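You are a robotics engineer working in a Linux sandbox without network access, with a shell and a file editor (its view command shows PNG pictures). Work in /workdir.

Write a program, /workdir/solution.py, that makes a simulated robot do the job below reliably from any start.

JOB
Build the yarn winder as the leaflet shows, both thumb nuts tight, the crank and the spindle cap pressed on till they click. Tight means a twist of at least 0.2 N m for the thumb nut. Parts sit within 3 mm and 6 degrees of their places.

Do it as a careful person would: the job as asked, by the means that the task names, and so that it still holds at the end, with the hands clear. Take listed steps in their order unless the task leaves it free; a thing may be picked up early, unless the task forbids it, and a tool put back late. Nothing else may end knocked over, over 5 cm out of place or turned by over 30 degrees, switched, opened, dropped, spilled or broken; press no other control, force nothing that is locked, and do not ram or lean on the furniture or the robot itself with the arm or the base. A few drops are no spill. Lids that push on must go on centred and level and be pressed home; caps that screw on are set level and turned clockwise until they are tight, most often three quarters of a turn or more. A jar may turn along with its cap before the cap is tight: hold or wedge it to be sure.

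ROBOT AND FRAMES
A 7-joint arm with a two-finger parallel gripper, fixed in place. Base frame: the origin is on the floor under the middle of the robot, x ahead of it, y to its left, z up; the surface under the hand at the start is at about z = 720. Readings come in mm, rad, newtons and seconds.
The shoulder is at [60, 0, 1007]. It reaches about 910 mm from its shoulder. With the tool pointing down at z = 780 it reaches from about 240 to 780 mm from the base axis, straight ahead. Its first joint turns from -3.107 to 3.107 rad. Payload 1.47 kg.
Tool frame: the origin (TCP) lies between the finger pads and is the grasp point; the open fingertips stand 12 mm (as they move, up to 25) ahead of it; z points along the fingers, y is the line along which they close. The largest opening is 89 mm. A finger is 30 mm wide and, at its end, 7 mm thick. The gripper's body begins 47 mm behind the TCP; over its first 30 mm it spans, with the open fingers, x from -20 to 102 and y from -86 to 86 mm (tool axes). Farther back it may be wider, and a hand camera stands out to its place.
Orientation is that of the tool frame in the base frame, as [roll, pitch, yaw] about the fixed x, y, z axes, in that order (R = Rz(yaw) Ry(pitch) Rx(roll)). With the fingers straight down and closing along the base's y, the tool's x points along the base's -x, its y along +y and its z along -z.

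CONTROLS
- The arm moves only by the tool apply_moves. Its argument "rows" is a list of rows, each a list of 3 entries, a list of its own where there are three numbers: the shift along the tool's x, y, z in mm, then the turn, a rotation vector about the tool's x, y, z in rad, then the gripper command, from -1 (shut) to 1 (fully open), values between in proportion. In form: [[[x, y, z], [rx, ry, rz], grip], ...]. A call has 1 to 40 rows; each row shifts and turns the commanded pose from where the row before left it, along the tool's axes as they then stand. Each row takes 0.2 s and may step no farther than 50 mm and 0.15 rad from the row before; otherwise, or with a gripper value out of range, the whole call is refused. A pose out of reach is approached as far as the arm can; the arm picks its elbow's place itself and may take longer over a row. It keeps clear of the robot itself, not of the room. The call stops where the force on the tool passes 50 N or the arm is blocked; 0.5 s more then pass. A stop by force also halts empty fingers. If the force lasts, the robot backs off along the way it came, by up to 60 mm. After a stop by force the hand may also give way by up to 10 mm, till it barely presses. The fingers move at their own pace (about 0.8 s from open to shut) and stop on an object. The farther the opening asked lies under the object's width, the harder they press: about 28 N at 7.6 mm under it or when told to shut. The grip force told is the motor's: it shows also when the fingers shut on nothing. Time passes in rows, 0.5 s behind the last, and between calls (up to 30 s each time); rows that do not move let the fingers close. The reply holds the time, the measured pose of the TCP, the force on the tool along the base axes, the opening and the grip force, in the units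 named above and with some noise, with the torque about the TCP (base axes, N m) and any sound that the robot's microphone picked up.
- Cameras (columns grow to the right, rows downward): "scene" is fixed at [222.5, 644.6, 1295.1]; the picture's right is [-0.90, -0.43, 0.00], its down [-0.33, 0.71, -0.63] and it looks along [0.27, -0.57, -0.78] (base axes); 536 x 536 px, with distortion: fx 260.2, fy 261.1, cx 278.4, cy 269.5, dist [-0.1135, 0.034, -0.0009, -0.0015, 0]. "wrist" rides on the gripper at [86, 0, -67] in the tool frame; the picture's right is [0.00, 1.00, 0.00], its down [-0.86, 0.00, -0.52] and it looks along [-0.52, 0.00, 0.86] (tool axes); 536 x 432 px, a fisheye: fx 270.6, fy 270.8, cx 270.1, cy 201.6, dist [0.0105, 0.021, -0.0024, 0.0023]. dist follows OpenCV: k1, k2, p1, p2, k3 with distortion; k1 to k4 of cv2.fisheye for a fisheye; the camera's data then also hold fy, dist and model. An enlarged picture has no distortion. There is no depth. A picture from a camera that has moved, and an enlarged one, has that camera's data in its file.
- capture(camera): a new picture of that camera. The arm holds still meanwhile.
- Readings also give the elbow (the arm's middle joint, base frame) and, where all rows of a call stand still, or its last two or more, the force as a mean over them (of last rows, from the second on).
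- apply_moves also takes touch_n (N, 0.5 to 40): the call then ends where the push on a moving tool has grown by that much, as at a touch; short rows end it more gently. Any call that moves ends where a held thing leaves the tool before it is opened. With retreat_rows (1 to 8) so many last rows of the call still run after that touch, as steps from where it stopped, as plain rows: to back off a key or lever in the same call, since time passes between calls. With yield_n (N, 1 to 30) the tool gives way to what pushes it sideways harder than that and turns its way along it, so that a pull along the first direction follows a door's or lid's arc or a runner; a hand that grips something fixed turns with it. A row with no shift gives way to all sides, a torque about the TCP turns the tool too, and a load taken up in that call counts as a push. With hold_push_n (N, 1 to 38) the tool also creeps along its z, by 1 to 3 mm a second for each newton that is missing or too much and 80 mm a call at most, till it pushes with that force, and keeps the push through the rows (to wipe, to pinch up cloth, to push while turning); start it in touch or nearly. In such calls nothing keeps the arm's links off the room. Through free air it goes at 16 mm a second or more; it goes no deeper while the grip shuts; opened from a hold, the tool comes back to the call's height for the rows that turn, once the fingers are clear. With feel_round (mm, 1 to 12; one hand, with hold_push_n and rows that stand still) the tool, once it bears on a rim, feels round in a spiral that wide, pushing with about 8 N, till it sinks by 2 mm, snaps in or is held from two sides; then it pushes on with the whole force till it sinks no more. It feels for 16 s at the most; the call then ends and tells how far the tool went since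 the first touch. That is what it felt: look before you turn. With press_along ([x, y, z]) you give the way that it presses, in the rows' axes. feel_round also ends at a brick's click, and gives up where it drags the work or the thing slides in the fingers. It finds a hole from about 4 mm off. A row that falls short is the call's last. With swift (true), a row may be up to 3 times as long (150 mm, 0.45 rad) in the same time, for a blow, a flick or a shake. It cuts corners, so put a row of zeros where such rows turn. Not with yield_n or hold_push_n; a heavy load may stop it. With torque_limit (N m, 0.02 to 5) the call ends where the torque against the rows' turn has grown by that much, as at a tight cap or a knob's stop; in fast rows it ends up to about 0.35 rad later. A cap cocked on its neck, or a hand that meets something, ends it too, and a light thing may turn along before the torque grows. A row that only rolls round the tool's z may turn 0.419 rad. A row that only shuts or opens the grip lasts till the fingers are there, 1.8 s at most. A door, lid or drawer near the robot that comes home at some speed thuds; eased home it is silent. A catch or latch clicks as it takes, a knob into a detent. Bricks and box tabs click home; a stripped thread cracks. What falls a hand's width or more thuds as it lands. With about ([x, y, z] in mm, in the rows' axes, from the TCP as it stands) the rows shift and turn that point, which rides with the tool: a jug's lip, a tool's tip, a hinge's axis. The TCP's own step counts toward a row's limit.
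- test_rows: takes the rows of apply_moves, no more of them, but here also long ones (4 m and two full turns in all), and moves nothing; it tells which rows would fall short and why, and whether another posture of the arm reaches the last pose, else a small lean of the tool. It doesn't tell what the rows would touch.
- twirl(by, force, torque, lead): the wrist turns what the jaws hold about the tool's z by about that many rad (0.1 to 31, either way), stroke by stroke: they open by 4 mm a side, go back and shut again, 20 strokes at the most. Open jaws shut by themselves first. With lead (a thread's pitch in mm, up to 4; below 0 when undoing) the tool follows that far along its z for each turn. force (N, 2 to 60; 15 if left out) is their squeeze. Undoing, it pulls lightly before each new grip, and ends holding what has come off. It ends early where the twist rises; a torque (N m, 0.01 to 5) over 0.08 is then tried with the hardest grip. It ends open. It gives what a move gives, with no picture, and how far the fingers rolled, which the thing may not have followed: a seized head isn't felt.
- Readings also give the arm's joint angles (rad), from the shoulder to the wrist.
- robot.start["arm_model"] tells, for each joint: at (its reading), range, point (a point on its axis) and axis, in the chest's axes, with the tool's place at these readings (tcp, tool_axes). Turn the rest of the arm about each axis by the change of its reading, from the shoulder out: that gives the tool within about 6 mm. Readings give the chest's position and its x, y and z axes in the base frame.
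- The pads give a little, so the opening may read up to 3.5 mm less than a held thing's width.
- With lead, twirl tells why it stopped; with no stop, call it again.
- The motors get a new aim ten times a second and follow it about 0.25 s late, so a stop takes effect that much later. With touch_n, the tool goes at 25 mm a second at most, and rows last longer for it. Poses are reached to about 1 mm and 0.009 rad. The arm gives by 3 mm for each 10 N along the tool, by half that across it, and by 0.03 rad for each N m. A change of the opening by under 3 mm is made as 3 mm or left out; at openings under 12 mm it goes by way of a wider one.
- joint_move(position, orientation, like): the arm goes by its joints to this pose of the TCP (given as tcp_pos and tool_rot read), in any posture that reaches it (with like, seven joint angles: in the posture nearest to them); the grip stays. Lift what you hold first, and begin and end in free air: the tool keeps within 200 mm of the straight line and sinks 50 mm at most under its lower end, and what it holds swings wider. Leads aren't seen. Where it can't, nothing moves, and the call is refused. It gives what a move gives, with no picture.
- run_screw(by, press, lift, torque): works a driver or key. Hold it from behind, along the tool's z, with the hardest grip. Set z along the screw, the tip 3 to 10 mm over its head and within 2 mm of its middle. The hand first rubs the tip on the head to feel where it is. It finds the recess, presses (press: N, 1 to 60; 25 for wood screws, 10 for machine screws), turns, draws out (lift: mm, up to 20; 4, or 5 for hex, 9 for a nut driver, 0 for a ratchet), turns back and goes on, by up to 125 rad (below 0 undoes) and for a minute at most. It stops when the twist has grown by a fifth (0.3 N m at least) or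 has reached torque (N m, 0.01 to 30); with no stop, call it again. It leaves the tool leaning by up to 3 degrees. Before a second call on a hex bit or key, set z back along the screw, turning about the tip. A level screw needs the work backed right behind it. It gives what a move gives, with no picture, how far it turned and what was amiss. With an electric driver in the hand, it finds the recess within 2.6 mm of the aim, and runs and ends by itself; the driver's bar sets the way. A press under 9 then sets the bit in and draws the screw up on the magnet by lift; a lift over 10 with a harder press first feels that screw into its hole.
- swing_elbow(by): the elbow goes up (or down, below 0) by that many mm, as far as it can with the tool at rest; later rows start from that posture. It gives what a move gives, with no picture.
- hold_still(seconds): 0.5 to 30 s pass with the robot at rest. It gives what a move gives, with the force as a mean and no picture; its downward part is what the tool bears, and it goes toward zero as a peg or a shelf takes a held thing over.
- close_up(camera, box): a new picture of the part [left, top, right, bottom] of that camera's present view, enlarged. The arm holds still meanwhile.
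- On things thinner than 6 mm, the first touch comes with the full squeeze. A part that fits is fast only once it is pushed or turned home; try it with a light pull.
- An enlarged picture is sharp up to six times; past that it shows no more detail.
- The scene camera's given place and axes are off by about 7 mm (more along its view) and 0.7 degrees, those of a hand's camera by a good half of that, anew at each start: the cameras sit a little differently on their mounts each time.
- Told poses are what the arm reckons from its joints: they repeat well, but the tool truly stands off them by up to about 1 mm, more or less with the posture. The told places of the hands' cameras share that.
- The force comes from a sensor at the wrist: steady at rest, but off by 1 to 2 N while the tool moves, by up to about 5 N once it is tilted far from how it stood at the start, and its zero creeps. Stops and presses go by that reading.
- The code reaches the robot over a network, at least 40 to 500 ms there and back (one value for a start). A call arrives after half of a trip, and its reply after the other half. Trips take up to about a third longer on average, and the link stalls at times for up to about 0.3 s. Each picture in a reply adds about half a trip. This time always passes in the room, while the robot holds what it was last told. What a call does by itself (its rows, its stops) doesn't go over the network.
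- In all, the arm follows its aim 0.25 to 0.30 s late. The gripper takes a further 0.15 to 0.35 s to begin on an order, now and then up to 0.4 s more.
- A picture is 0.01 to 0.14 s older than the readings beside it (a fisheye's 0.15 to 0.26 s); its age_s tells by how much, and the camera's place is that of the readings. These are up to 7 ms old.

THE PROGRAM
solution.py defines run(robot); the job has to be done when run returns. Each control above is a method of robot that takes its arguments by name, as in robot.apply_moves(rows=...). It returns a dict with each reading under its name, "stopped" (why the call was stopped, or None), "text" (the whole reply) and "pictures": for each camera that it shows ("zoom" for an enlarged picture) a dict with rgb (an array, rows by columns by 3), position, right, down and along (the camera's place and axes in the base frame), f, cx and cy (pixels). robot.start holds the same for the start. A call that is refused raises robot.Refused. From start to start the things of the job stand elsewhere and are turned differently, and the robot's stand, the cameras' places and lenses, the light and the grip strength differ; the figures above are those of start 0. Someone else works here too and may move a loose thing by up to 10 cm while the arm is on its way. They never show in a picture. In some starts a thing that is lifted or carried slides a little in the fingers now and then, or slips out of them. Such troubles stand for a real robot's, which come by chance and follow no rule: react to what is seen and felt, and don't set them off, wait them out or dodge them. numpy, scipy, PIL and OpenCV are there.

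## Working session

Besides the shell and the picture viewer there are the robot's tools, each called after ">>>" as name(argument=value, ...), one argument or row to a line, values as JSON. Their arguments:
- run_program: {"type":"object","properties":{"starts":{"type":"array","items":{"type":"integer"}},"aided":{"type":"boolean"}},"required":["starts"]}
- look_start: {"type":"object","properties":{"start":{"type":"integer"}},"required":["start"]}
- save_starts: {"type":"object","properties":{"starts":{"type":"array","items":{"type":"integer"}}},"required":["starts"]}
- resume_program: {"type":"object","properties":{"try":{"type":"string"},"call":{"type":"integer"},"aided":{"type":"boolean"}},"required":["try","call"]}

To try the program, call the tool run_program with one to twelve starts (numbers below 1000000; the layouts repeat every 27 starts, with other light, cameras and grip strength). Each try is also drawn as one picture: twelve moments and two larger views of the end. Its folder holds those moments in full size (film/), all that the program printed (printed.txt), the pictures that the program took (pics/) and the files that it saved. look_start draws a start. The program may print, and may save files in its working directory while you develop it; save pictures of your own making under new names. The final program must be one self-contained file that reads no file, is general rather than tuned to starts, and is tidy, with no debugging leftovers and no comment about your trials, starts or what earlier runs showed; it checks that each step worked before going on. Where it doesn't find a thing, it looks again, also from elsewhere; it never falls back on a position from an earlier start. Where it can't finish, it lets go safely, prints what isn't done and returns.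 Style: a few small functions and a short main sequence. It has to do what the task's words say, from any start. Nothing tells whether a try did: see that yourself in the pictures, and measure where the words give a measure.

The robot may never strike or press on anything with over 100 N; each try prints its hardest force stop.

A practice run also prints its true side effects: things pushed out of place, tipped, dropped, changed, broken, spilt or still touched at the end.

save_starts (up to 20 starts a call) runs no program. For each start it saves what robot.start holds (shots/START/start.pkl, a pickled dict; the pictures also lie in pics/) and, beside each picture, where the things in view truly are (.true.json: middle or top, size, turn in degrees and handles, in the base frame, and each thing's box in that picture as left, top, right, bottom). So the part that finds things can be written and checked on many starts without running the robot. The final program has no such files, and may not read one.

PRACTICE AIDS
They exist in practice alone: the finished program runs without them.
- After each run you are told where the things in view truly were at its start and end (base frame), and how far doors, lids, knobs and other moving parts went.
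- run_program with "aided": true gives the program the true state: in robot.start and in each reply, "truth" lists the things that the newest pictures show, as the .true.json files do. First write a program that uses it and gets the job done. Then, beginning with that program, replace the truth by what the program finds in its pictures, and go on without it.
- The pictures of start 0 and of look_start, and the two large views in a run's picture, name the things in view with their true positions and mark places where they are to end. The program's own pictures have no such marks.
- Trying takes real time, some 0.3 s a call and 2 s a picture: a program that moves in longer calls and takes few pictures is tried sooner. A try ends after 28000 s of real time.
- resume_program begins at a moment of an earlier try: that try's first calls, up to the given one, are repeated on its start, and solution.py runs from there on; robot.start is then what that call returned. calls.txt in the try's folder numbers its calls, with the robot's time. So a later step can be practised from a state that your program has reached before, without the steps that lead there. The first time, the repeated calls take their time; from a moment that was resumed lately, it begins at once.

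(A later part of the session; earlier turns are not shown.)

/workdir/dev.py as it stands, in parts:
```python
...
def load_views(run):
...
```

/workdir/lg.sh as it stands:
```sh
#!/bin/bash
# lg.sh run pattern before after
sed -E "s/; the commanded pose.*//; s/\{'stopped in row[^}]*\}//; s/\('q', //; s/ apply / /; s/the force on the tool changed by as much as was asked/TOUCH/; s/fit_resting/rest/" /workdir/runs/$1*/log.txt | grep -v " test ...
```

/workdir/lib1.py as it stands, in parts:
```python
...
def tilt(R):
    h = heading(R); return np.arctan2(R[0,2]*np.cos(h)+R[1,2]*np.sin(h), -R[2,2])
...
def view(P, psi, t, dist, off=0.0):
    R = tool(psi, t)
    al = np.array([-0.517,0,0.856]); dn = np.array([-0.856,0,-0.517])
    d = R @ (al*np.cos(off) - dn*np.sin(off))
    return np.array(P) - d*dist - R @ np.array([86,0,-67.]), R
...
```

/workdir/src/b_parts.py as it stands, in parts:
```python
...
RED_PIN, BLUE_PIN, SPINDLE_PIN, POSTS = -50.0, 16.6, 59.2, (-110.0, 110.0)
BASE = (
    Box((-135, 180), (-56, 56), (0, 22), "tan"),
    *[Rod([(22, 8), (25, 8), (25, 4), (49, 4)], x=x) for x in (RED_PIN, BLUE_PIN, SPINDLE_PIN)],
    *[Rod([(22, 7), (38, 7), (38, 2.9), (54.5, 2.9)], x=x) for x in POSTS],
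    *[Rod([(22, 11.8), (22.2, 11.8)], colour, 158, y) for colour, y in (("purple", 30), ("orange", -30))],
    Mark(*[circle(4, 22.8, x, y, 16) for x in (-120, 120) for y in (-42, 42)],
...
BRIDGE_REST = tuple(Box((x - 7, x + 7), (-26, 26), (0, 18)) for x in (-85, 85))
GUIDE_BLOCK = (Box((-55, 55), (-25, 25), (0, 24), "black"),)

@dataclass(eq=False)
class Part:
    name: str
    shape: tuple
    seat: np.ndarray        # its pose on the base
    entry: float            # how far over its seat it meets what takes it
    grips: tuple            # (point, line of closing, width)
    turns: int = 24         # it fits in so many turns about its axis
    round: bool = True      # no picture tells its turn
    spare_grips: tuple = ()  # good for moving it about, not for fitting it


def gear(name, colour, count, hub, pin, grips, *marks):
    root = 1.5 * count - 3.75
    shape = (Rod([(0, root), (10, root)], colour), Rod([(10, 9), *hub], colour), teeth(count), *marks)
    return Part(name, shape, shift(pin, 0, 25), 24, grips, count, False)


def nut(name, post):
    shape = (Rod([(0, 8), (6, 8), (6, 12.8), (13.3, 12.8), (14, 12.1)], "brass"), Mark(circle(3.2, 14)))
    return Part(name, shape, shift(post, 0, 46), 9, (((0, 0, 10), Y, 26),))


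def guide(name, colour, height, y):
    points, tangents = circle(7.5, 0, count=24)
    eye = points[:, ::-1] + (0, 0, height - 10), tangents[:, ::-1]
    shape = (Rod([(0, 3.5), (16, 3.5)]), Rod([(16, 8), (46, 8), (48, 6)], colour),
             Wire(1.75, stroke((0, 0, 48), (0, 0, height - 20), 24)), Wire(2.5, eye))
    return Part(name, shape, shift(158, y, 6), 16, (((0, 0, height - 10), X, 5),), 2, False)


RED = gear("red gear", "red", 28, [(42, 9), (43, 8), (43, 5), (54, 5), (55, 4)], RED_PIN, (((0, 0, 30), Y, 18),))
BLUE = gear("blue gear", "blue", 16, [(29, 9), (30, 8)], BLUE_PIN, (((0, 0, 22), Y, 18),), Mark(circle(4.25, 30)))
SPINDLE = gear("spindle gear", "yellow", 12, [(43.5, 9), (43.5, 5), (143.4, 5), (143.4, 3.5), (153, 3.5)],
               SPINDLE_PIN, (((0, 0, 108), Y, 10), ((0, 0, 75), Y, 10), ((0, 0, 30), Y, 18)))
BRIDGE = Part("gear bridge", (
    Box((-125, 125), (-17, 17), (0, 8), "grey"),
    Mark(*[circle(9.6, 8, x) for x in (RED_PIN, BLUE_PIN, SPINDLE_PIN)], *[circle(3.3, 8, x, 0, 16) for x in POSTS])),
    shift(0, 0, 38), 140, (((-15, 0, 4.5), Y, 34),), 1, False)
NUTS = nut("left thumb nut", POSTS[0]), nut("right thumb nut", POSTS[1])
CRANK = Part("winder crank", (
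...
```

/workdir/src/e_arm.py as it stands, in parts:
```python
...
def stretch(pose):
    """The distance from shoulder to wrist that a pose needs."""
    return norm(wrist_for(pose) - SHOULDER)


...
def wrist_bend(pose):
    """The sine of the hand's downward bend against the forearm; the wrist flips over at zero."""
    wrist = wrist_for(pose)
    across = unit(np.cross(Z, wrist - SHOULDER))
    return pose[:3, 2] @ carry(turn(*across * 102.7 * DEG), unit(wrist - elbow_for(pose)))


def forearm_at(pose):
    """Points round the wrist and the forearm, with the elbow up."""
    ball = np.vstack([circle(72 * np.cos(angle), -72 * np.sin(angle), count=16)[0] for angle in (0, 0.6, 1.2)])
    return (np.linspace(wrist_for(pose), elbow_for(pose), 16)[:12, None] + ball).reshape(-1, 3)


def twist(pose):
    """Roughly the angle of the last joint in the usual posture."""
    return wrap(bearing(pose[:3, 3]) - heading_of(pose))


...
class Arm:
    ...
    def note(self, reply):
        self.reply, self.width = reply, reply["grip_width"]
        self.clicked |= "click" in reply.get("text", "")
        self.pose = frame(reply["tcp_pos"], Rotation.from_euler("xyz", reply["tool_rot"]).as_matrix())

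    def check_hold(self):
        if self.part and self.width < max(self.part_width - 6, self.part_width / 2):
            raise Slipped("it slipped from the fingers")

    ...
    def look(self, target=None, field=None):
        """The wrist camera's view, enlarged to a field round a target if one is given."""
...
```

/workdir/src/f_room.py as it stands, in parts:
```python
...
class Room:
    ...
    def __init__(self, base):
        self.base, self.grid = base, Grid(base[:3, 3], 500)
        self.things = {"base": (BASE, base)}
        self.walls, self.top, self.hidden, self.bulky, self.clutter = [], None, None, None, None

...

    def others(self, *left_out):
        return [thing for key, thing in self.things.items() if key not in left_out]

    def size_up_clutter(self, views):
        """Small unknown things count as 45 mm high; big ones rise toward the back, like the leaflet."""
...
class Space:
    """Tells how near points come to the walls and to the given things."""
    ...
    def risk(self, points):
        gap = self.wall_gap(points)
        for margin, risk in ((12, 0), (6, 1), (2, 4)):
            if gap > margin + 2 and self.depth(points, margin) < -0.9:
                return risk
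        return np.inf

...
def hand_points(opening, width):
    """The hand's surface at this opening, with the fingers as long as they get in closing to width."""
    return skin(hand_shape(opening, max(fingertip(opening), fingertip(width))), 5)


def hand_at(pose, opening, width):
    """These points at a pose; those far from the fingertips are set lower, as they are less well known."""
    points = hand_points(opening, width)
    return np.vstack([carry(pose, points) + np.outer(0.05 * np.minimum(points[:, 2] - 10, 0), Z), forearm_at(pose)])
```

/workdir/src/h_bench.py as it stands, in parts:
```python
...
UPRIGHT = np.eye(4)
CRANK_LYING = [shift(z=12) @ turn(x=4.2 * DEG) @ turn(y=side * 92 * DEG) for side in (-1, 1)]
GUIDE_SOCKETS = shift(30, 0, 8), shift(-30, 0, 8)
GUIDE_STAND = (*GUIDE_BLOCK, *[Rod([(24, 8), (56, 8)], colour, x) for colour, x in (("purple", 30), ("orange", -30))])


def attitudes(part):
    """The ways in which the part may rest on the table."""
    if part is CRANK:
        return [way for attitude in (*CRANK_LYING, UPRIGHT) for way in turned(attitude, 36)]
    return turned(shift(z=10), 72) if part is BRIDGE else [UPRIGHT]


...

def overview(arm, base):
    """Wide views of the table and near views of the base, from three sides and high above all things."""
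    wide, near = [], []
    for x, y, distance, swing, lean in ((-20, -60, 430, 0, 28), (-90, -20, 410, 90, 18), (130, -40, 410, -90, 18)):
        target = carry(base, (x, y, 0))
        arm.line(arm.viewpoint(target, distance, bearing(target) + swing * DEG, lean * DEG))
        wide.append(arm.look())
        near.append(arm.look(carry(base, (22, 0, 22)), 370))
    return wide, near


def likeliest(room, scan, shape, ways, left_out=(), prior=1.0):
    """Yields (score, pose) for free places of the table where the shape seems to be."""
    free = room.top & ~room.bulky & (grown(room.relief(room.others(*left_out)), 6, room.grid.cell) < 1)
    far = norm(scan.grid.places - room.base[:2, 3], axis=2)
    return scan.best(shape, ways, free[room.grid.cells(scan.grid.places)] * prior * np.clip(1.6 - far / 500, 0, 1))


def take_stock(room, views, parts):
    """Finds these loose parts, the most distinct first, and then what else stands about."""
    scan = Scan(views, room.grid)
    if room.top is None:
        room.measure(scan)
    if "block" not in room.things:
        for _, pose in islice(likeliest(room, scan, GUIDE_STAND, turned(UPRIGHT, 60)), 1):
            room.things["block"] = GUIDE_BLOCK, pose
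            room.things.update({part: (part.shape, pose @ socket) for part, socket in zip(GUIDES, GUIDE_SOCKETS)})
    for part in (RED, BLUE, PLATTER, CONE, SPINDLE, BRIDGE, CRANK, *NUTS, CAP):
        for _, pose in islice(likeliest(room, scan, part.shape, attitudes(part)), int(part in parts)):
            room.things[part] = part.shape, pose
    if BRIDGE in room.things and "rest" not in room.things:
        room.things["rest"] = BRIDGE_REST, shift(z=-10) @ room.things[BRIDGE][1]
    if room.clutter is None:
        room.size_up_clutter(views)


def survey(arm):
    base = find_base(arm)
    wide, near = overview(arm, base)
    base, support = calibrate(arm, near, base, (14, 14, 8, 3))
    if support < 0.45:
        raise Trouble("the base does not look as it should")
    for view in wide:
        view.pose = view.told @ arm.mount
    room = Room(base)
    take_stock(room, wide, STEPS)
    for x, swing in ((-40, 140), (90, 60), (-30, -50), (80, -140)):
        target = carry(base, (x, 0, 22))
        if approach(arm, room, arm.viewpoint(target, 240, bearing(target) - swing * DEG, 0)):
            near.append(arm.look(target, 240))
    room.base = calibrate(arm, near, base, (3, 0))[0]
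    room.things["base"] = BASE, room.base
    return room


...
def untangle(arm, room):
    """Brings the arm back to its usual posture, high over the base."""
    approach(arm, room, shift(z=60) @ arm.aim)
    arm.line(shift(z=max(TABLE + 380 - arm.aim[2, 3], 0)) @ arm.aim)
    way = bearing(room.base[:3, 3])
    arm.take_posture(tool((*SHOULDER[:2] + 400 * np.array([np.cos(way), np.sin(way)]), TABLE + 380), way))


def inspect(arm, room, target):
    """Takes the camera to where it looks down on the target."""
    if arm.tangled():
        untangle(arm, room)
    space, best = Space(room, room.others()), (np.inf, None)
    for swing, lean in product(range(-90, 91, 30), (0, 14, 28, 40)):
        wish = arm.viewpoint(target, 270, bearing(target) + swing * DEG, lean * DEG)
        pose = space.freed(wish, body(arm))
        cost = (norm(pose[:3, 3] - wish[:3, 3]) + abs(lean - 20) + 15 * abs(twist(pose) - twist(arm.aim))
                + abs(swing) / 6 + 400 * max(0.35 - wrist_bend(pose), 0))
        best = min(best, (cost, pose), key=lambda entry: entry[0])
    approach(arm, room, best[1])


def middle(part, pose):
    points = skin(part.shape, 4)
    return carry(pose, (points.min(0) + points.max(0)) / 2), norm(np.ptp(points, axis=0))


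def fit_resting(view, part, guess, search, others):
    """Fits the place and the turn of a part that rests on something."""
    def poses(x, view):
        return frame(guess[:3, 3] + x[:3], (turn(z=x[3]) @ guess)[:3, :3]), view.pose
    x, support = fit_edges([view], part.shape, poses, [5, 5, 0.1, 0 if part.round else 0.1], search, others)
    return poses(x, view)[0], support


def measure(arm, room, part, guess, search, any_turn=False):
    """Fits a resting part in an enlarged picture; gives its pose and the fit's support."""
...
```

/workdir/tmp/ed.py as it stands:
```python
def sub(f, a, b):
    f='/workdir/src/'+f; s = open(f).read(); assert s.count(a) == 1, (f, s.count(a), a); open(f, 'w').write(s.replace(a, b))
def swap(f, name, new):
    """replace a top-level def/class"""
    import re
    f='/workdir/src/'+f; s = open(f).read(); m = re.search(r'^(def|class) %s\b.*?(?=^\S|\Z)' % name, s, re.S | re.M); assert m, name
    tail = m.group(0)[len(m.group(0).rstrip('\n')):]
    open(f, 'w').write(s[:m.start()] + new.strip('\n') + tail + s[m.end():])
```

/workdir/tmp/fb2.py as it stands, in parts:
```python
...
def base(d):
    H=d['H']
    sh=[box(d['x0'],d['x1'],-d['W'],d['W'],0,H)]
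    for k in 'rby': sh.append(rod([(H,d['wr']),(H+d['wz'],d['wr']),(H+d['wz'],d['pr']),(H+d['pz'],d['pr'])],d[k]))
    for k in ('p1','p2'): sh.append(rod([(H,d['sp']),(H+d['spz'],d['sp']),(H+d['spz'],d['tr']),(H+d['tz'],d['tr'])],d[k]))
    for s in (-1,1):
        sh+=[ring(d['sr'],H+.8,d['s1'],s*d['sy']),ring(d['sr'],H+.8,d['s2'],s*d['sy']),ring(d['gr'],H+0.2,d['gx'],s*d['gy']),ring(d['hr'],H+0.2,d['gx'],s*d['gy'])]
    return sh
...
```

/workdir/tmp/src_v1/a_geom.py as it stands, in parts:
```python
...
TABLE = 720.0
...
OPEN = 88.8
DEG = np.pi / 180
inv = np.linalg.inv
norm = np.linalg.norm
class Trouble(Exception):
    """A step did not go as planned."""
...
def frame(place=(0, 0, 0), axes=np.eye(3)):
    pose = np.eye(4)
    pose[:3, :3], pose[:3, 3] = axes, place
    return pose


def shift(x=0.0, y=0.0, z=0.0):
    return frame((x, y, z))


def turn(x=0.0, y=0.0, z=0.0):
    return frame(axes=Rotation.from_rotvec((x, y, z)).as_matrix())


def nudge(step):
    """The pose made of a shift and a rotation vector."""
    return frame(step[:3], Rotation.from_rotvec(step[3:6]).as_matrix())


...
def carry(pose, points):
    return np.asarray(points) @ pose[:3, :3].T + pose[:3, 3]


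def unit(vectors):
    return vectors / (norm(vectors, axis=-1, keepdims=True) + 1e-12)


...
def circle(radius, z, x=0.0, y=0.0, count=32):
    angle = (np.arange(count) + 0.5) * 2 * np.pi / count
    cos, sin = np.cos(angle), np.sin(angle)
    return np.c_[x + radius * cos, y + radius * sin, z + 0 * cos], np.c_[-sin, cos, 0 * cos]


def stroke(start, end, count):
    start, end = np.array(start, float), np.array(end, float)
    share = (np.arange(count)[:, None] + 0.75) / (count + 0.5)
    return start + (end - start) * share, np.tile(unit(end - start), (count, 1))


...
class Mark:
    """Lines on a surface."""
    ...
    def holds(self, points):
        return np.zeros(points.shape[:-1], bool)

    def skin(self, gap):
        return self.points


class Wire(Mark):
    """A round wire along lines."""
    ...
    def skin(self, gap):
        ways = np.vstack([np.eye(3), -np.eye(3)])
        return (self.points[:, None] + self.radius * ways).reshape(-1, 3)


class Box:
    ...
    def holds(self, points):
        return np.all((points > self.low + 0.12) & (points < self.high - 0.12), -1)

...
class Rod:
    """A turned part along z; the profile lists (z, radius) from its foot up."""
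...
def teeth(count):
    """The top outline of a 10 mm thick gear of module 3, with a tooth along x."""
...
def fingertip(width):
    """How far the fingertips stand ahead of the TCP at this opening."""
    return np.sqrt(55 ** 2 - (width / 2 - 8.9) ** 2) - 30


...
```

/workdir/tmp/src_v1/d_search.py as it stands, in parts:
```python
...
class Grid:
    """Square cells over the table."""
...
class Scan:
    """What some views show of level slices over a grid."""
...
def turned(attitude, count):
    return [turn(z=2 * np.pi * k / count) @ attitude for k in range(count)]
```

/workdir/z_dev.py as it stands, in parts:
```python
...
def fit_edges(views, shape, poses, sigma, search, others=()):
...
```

```bash
cd /workdir; cp -r src tmp/src_v2; python3 - <<'E'
exec(open('/workdir/tmp/ed.py').read())
s=open('/workdir/src/b_parts.py').read(); i=s.index('@dataclass(eq=False)')
open('/workdir/src/b_parts.py','w').write(s[:i]+'''@dataclass(eq=False)
class Part:
    name: str
    shape: tuple
    seat: np.ndarray            # its pose on the base
    entry: float                # how far over its seat it meets what takes it
    grips: tuple                # (point, line of closing, width)
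    tilts: tuple                # the other ways in which it can rest, in degrees from upright
    turns: int = 24             # it fits in so many turns about its axis
    round: bool = True          # no picture tells its turn
    spare_grips: tuple = ()     # good for moving it about, not for fitting it


def gear(name, colour, count, hub, pin, grips, tilt, *marks):
    root = 1.5 * count - 3.75
    shape = (Rod([(0, root), (10, root)], colour), Rod([(10, 9), *hub], colour), teeth(count), *marks)
    return Part(name, shape, shift(pin, 0, 25), 24, grips, (tilt,), count, False)


def nut(name, post):
    shape = (Rod([(0, 8), (6, 8), (6, 12.8), (13.3, 12.8), (14, 12.1)], "brass"),
             Mark(circle(3.2, 14), circle(3.2, 0)))
    return Part(name, shape, shift(post, 0, 46), 9, (((0, 0, 12), Y, 26),), (90, 180))


def guide(name, colour, height, y):
    points, tangents = circle(7.5, 0, count=24)
    eye = points[:, ::-1] + (0, 0, height - 10), tangents[:, ::-1]
    shape = (Rod([(0, 3.5), (16, 3.5)]), Rod([(16, 8), (46, 8), (48, 6)], colour),
             Wire(1.75, stroke((0, 0, 48), (0, 0, height - 20), 24)), Wire(2.5, eye))
    sleeve = [((0, 0, 40), carry(turn(z=angle * DEG), Y), 16) for angle in (0, -20, 20, -40, 40)]
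    return Part(name, shape, shift(158, y, 6), 16, (((0, 0, height - 6), X, 5), *sleeve), (90,), 2, False)


RED = gear("red gear", "red", 28, [(42, 9), (43, 8), (43, 5), (54, 5), (55, 4)], RED_PIN, (((0, 0, 36), Y, 18),), 131)
BLUE = gear("blue gear", "blue", 16, [(29, 9), (30, 8)], BLUE_PIN, (((0, 0, 28), Y, 18),), 132, Mark(circle(4.25, 30)))
SPINDLE = gear("spindle gear", "yellow", 12, [(43.5, 9), (43.5, 5), (143.4, 5), (143.4, 3.5), (153, 3.5)],
               SPINDLE_PIN, (((0, 0, 112), Y, 10), ((0, 0, 75), Y, 10), ((0, 0, 36), Y, 18)), 97)
BRIDGE = Part("gear bridge", (
    Box((-125, 125), (-17, 17), (0, 8), "grey"),
    Mark(*[circle(9.6, 8, x) for x in (RED_PIN, BLUE_PIN, SPINDLE_PIN)], *[circle(3.3, 8, x, 0, 16) for x in POSTS])),
    shift(0, 0, 38), 140, (((-15, 0, 7), Y, 34),), (), 1, False)
NUTS = nut("left thumb nut", POSTS[0]), nut("right thumb nut", POSTS[1])
CRANK = Part("winder crank", (
    Rod([(0, 12), (14, 12)], "black"), Box((-7, 7), (-58, -10), (0, 8), "black"),
    Rod([(8, 5), (12, 8), (36, 8), (40, 5)], "brown", y=-49.5), Mark(circle(5.2, 14))),
    shift(RED_PIN, 0, 68), 12, (((0, 0, 13), X, 24),), (), 1, False,
    (((0, 0, 7), Z, 14), *[((0, -49.5, 28), unit(Y + side * 0.07 * X), 16) for side in (-1, 1)]))
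PLATTER = Part("cone platter", (Rod([(0, 40), (6, 40), (6, 24), (18, 24)], "tan"), Mark(circle(5.3, 18), circle(5.3, 0))),
               shift(SPINDLE_PIN, 0, 68.5), 109.5, (((0, 0, 17), Y, 48),), (180,), spare_grips=(((0, 0, 3), Y, 80),))
CONE = Part("winding cone", (Rod([(0, 23.5), (81, 13.5), (82, 12.5)], "brown"), Mark(circle(5.3, 82))),
            shift(SPINDLE_PIN, 0, 86.5), 91.5, (((0, 0, 62), Y, 35),), (97,))
CAP = Part("spindle cap", (Rod([(0, 11), (14, 11)], "black"),), shift(SPINDLE_PIN, 0, 168.5), 9.5,
           (((0, 0, 12), Y, 22),), (90, 180))
GUIDES = guide("tall yarn guide", "purple", 132, 30), guide("short yarn guide", "orange", 87, -30)
STEPS = (RED, BLUE, SPINDLE, BRIDGE, *NUTS, CRANK, PLATTER, CONE, CAP, *GUIDES)
''')
sub('e_arm.py','''self.clicked |= "click" in reply.get("text", "")''','''self.clicked |= any(sound in str(reply.get("heard")) for sound in ("snap", "click"))''')
sub('e_arm.py','''        if self.part and self.width < max(self.part_width - 6, self.part_width / 2):''','''        gone = self.width < max(self.part_width - 6, self.part_width / 2) or "left the tool" in str(self.reply["stopped"])
        if self.part and gone:''')
sub('f_room.py','''    points = hand_points(opening, width)
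    return np.vstack([carry(pose, points) + np.outer(0.05 * np.minimum(points[:, 2] - 10, 0), Z), forearm_at(pose)])''','''    points = hand_points(opening, width)
    return carry(pose, points) + np.outer(0.05 * np.minimum(points[:, 2] - 10, 0), Z)


def limb_at(pose, opening, width):
    return np.vstack([hand_at(pose, opening, width), forearm_at(pose)])''')
E
cat > src/g_plan.py <<'E'


# ---------------------------------------------------------------- choosing a grasp

# Where a thing may meet the pads: across them, and back from their tips.
ASIDES, DEPTHS = (0, -7, 7, -12, 12), (18, 15, 13, 11.5, 10.5, 9.5, 8.5, 7, 5.5, 4.2, 3.2)


@dataclass
class Plan:
    cost: float
    width: float
    pick: np.ndarray        # the tool's pose as it takes the part
    place: np.ndarray       # and as it puts it down


def opening_for(width):
    return min(width + 15, OPEN)


def lean_of(pose):
    return np.arctan2(pose[2, 0], -pose[2, 2])


def workable(pose):
    """Whether the hand leans no farther than it can over a table."""
    return -43 * DEG < lean_of(pose) < 71 * DEG and abs(pose[2, 1]) < 0.2


def awkwardness(pose):
    if not workable(pose) or abs(twist(pose)) > 2.85:
        return np.inf
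    lean, bend = lean_of(pose), wrist_bend(pose)
    reach = max(stretch(pose), stretch(shift(z=50) @ pose))
    if reach > 643 or bend < 0.15:
        return np.inf
    leaning = 4 * lean ** 2 + 2 * abs(lean) + 3 * max(-lean, 0)
    return leaning + 0.25 * twist(pose) ** 2 + max(reach - 625, 0) / 10 + 10 * max(0.35 - bend, 0)


def play(aside, depth, lean):
    """How far a thing that meets the pads there can slide down before it is out of them."""
    return min(depth / np.cos(lean), (16 + np.sign(lean) * aside) / max(abs(np.sin(lean)), 0.01))


def grasps(room, part, grips, poses):
    """Yields (cost, width, the tool's pose in the part's frame) for the deepest grasps
    that keep the hand off the part and off the table at each of the part's poses."""
    spaces = [Space(room, [(part.shape, pose)], False) for pose in poses]
    for rank, (point, across, width) in enumerate(grips):
        ahead = -Z if across[2] == 0 else X
        for side, angle, aside in product((1, -1) if part.turns == 1 else (1,), range(0, 360, 10), ASIDES):
            axes = frame(point, np.c_[np.cross(side * across, ahead), side * across, ahead]) @ turn(y=angle * DEG)
            if not all(workable(pose @ axes) for pose in poses):
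                continue
            options = ((depth, axes @ shift(-aside, 0, depth - fingertip(width))) for depth in DEPTHS)
            free = (option for option in options if all(
                space.depth(hand_at(pose @ option[1], opening_for(width), width), 2) < -1.2
                for pose, space in zip(poses, spaces)))
            for depth, grasp in islice(free, 0, 7, 2):
                hold = np.mean([40 / play(aside, depth, lean_of(pose @ axes)) for pose in poses])
                yield min(rank, 2) + hold + aside ** 2 / 80, width, grasp


def easiest(poses, grasp, width, space):
    """Of the part's poses, each given as (cost, pose), the one where this grasp is easiest: (cost, the tool's pose)."""
    best = np.inf, None
    for cost, k in sorted((cost + awkwardness(pose @ grasp), k) for k, (cost, pose) in enumerate(poses)):
        if cost >= best[0]:
            break
        cost += space.risk(limb_at(poses[k][1] @ grasp, opening_for(width), width))
        if cost < best[0]:
            best = cost, poses[k][1] @ grasp
    return best


def plans(room, part, grips, goals):
    """Ways to take the part from where it lies to one of the goals, (cost, pose), the best first."""
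    here, space, found = room.things[part][1], Space(room, room.others(part)), []
    starts = sorted([(0, here @ turn(z=2 * np.pi * k / part.turns)) for k in range(part.turns)],
                    key=lambda start: round(abs(start[1][2, 1]), 2))
    sides = [starts[0][1], starts[0][1] @ turn(z=np.pi)][:1 + (part.turns > 1 and here[2, 2] < 0.99)]
    options = [option for side in sides for option in grasps(room, part, grips, (side, goals[0][1]))]
    for cost, width, grasp in sorted(options, key=lambda option: option[0] + 6 * lean_of(goals[0][1] @ option[2]) ** 2):
        poses = []
        for end in (starts, goals):
            if cost < (found[-1].cost if len(found) > 5 else np.inf):
                more, pose = easiest(end, grasp, width, space)
                cost, poses = cost + more, [*poses, pose]
        if len(poses) == 2 and cost < np.inf:
            found = sorted([*found, Plan(cost, width, *poses)], key=lambda plan: plan.cost)[:6]
    return found
E
python3 - <<'E'
s=open('/workdir/src/h_bench.py').read()
exec(open('/workdir/tmp/ed.py').read())
swap('h_bench.py','attitudes','''
def resting(part, rotation):
    """The part turned so, with its lowest point at zero."""
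    return shift(z=-carry(rotation, skin(part.shape, 2))[:, 2].min()) @ rotation


def laid_out(part):
    """The attitudes in which the part may be laid out."""
    if part is CRANK:
        return [*CRANK_LYING, UPRIGHT]
    return [shift(z=10)] if part is BRIDGE else [shift(z=8)] if part in GUIDES else [UPRIGHT]


def fallen(part):
    """The attitudes in which it may come to rest after a fall, the most upright first."""
    if part is CRANK:
        return [UPRIGHT, *CRANK_LYING, resting(part, turn(y=np.pi) @ turn(x=30 * DEG))]
    return [UPRIGHT] * (part not in GUIDES) + [resting(part, turn(y=tilt * DEG)) for tilt in part.tilts]


def all_turns(part, attitudes):
    """These attitudes, in all the turns about the vertical that differ in their colours."""
    count = 72 if part is BRIDGE else 36 if part is CRANK else 24
    return [way for attitude in attitudes
            for way in turned(attitude, count if part.turns == 1 or abs(attitude[2, 2]) < 0.99 else 1)]
''')
sub('h_bench.py','likeliest(room, scan, part.shape, attitudes(part)), int','likeliest(room, scan, part.shape, all_turns(part, laid_out(part))), int')
swap('h_bench.py','take_stock','''
def take_stock(room, views):
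    """Finds the loose parts, the most distinct first, and then what else stands about."""
    scan = Scan(views, room.grid)
    room.measure(scan)
    for _, pose in islice(likeliest(room, scan, GUIDE_STAND, turned(UPRIGHT, 60)), 1):
        room.note(GUIDES[0], pose @ GUIDE_SOCKETS[GUIDES[0]])
        room.note(GUIDES[1], pose @ GUIDE_SOCKETS[GUIDES[1]])
    for part in (RED, BLUE, PLATTER, CONE, SPINDLE, BRIDGE, CRANK, *NUTS, CAP):
        for _, pose in islice(likeliest(room, scan, part.shape, all_turns(part, laid_out(part))), 1):
            room.note(part, pose)
    room.size_up_clutter(views)
''')
sub('h_bench.py','take_stock(room, wide, STEPS)','take_stock(room, wide)')
sub('h_bench.py','''GUIDE_SOCKETS = shift(30, 0, 8), shift(-30, 0, 8)
''','')
open('/workdir/src/b_parts.py','a').write('GUIDE_SOCKETS = dict(zip(GUIDES, (shift(30, 0, 8), shift(-30, 0, 8))))\n')
sub('f_room.py','''    def others(self''','''    def note(self, part, pose):
        """Notes where a part is; one that sits in its holder tells the holder's place too."""
        self.things[part], level = (part.shape, pose), pose[2, 2] > 0.99
        if part is BRIDGE and level and abs(pose[2, 3] - TABLE - 10) < 1:
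            self.things["rest"] = BRIDGE_REST, shift(z=-10) @ pose
        if part in GUIDES and level and abs(pose[2, 3] - TABLE - 8) < 1 and not self.covers(pose):
            ways = [pose @ turn(z=angle) @ inv(GUIDE_SOCKETS[part]) for angle in (0, np.pi)]
            last = self.things.get("block", (None, ways[0]))[1]
            self.things["block"] = GUIDE_BLOCK, max(ways, key=lambda way: way[:3, 0] @ last[:3, 0])

    def covers(self, pose):
        """Whether the pose is over the base."""
        return bool(BASE[0].holds((inv(self.base) @ pose)[:3, 3] * (1, 1, 0) + Z))

    def others(self''')
sub('h_bench.py','''def inspect(arm, room, target):
    """Takes the camera to where it looks down on the target."""''','''def inspect(arm, room, target, unlike=()):
    """Takes the camera to where it looks down on the target, from another side than the given views."""''')
sub('h_bench.py','''                + abs(swing) / 6 + 400 * max(0.35 - wrist_bend(pose), 0))
''','''                + abs(swing) / 6 + 400 * max(0.35 - wrist_bend(pose), 0)
                + sum(max(170 - norm((pose @ arm.camera - view.pose)[:3, 3]), 0) for view in unlike))
''')
s=open('/workdir/src/h_bench.py').read(); i=s.index('def fit_resting(')
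open('/workdir/src/h_bench.py','w').write(s[:i]+'''def fit_part(views, room, part, guess, search, sink=0.1, tilt=0.0):
    """Fits a resting part, which may lie higher or lower by about sink and lean by about tilt."""
    centre = middle(part, guess)[0]
    spin = 0 if part.round and abs(guess[2, 2]) > 0.99 else 0.1
    poses = lambda x, view: (shift(*centre) @ nudge(x) @ shift(*-centre) @ guess, view.pose)
    x, support = fit_edges(views, part.shape, poses, [5, 5, sink, tilt, tilt, spin], search, room.others(part))
    return poses(x, views[0])[0], support


def best_fit(views, room, part, guesses, search, **freedom):
    best = max((fit_part(views, room, part, guess, search, **freedom) for guess in guesses), key=lambda fit: fit[1])
    return max(best, fit_part(views, room, part, best[0], search, **freedom), key=lambda fit: fit[1])


def close_look(arm, part, pose, margin=30):
    centre, size = middle(part, pose)
    return arm.look(centre, 0.85 * size + margin)


def spins(part, pose):
    """The turns about its own axis that a part's colours leave open."""
    count, period = (1, 0) if part.round or part is CRANK else (2, 2) if part is BRIDGE else (3, 2 / part.turns)
    count *= 2 if part in GUIDES else 1
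    return [pose @ turn(z=np.pi * period * k / count) for k in range(count)]


def look_near(arm, room, part):
    """Looks for the part as it was last seen, at that place or near it."""
    last = room.things[part][1]
    inspect(arm, room, middle(part, last)[0])
    if part in room.handled:
        pose, support = best_fit([close_look(arm, part, last)], room, part, [last], 3, sink=2 * room.covers(last))
        if support > 0.4:
            return pose
    scan = Scan([arm.look()], Grid(last[:3, 3], 280))
    near = norm(scan.grid.places - last[:2, 3], axis=2)
    holder = "rest" if part is BRIDGE else "block" if part in GUIDES else None
    for _, guess in islice(likeliest(room, scan, part.shape, all_turns(part, laid_out(part)), (part, holder),
                                     np.clip(1 - near / 600, 0, 1) * (near < 150)), 2):
        pose, support = best_fit([close_look(arm, part, guess)], room, part, spins(part, guess), 7)
        if support > 0.4:
            return pose
    return None


def perches(room, scan, part, attitudes, prior):
    """Where the part may lie in these attitudes, on the table or on the work: (score, pose), the likeliest first."""
    cells, relief, found = room.grid.cells(scan.grid.places), room.relief(room.others(part, "rest")), []
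    for level in (0, 22, 35, 46):
        spots = (room.top & (room.clutter == 0) & (abs(relief - level) < 3))[cells] * prior
        if spots.sum() > 10:
            found += islice(scan.best(part.shape, [shift(z=level) @ way for way in attitudes], spots), 3)
    return sorted(found, key=lambda entry: -entry[0])


def identify(arm, room, part, guess):
    """Looks at a place from two sides and tries all the ways in which the part may lie there."""
    centre, views = middle(part, guess)[0], []
    for _ in range(2):
        inspect(arm, room, centre, views)
        views.append(close_look(arm, part, guess, 80))
    scan = Scan(views, Grid(centre, 200))
    prior = norm(scan.grid.places - centre[:2], axis=2) < 30 + middle(part, guess)[1] / 2
    guesses = []
    for attitude in fallen(part) + laid_out(part)[:part is BRIDGE or part in GUIDES]:
        ways = all_turns(part, [attitude])
        for sector in np.array_split(ways, min(4, len(ways))):
            guesses += [entry[1] for entry in perches(room, scan, part, list(sector), prior)[:1]]
    guesses = [spun for guess in guesses for spun in (spins(part, guess) if guess[2, 2] > 0.99 or part in GUIDES else [guess])]
    if not guesses:
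        return None, 0
    flat = best_fit(views, room, part, guesses, 6)
    return flat if flat[1] > 0.5 else max(flat, best_fit(views, room, part, guesses, 10, sink=8, tilt=0.25), key=lambda fit: fit[1])


def look_everywhere(arm, room, part):
    """Searches the whole table for a part that has fallen or was not seen."""
    last = room.things.pop(part, (None, room.base))[1]
    untangle(arm, room)
    scan = Scan(overview(arm, room.base, False)[0], Grid(room.base[:3, 3], 480, 3))
    prior = np.clip(1 - norm(scan.grid.places - last[:2, 3], axis=2) / 1500, 0, 1)
    tried = [pose[:2, 3] for other, (_, pose) in room.things.items() if other in NUTS]
    for _, guess in perches(room, scan, part, all_turns(part, fallen(part) + laid_out(part)), prior)[:6]:
        if all(norm(middle(part, guess)[0][:2] - place) > 20 for place in tried):
            pose, support = identify(arm, room, part, guess)
            if support > 0.36:
                return pose
            tried.append(middle(part, guess)[0][:2])
    raise Trouble("it is nowhere to be seen")


def locate(arm, room, part):
    pose = look_near(arm, room, part) if part in room.things else None
    room.note(part, look_everywhere(arm, room, part) if pose is None else pose)
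''')
sub('h_bench.py','''def overview(arm, base):
    """Wide views of the table and near views of the base, from three sides and high above all things."""''','''def overview(arm, base, enlarged=True):
    """Wide views of the table and enlarged ones of the base, from three sides and high above all things."""''')
sub('h_bench.py','''        near.append(arm.look(carry(base, (22, 0, 22)), 370))''','''        near += [arm.look(carry(base, (22, 0, 22)), 370)] if enlarged else []''')
sub('f_room.py','''        self.things = {"base": (BASE, base)}
''','''        self.things, self.handled = {"base": (BASE, base)}, set()
''')
E
```

```text
(no output)
```

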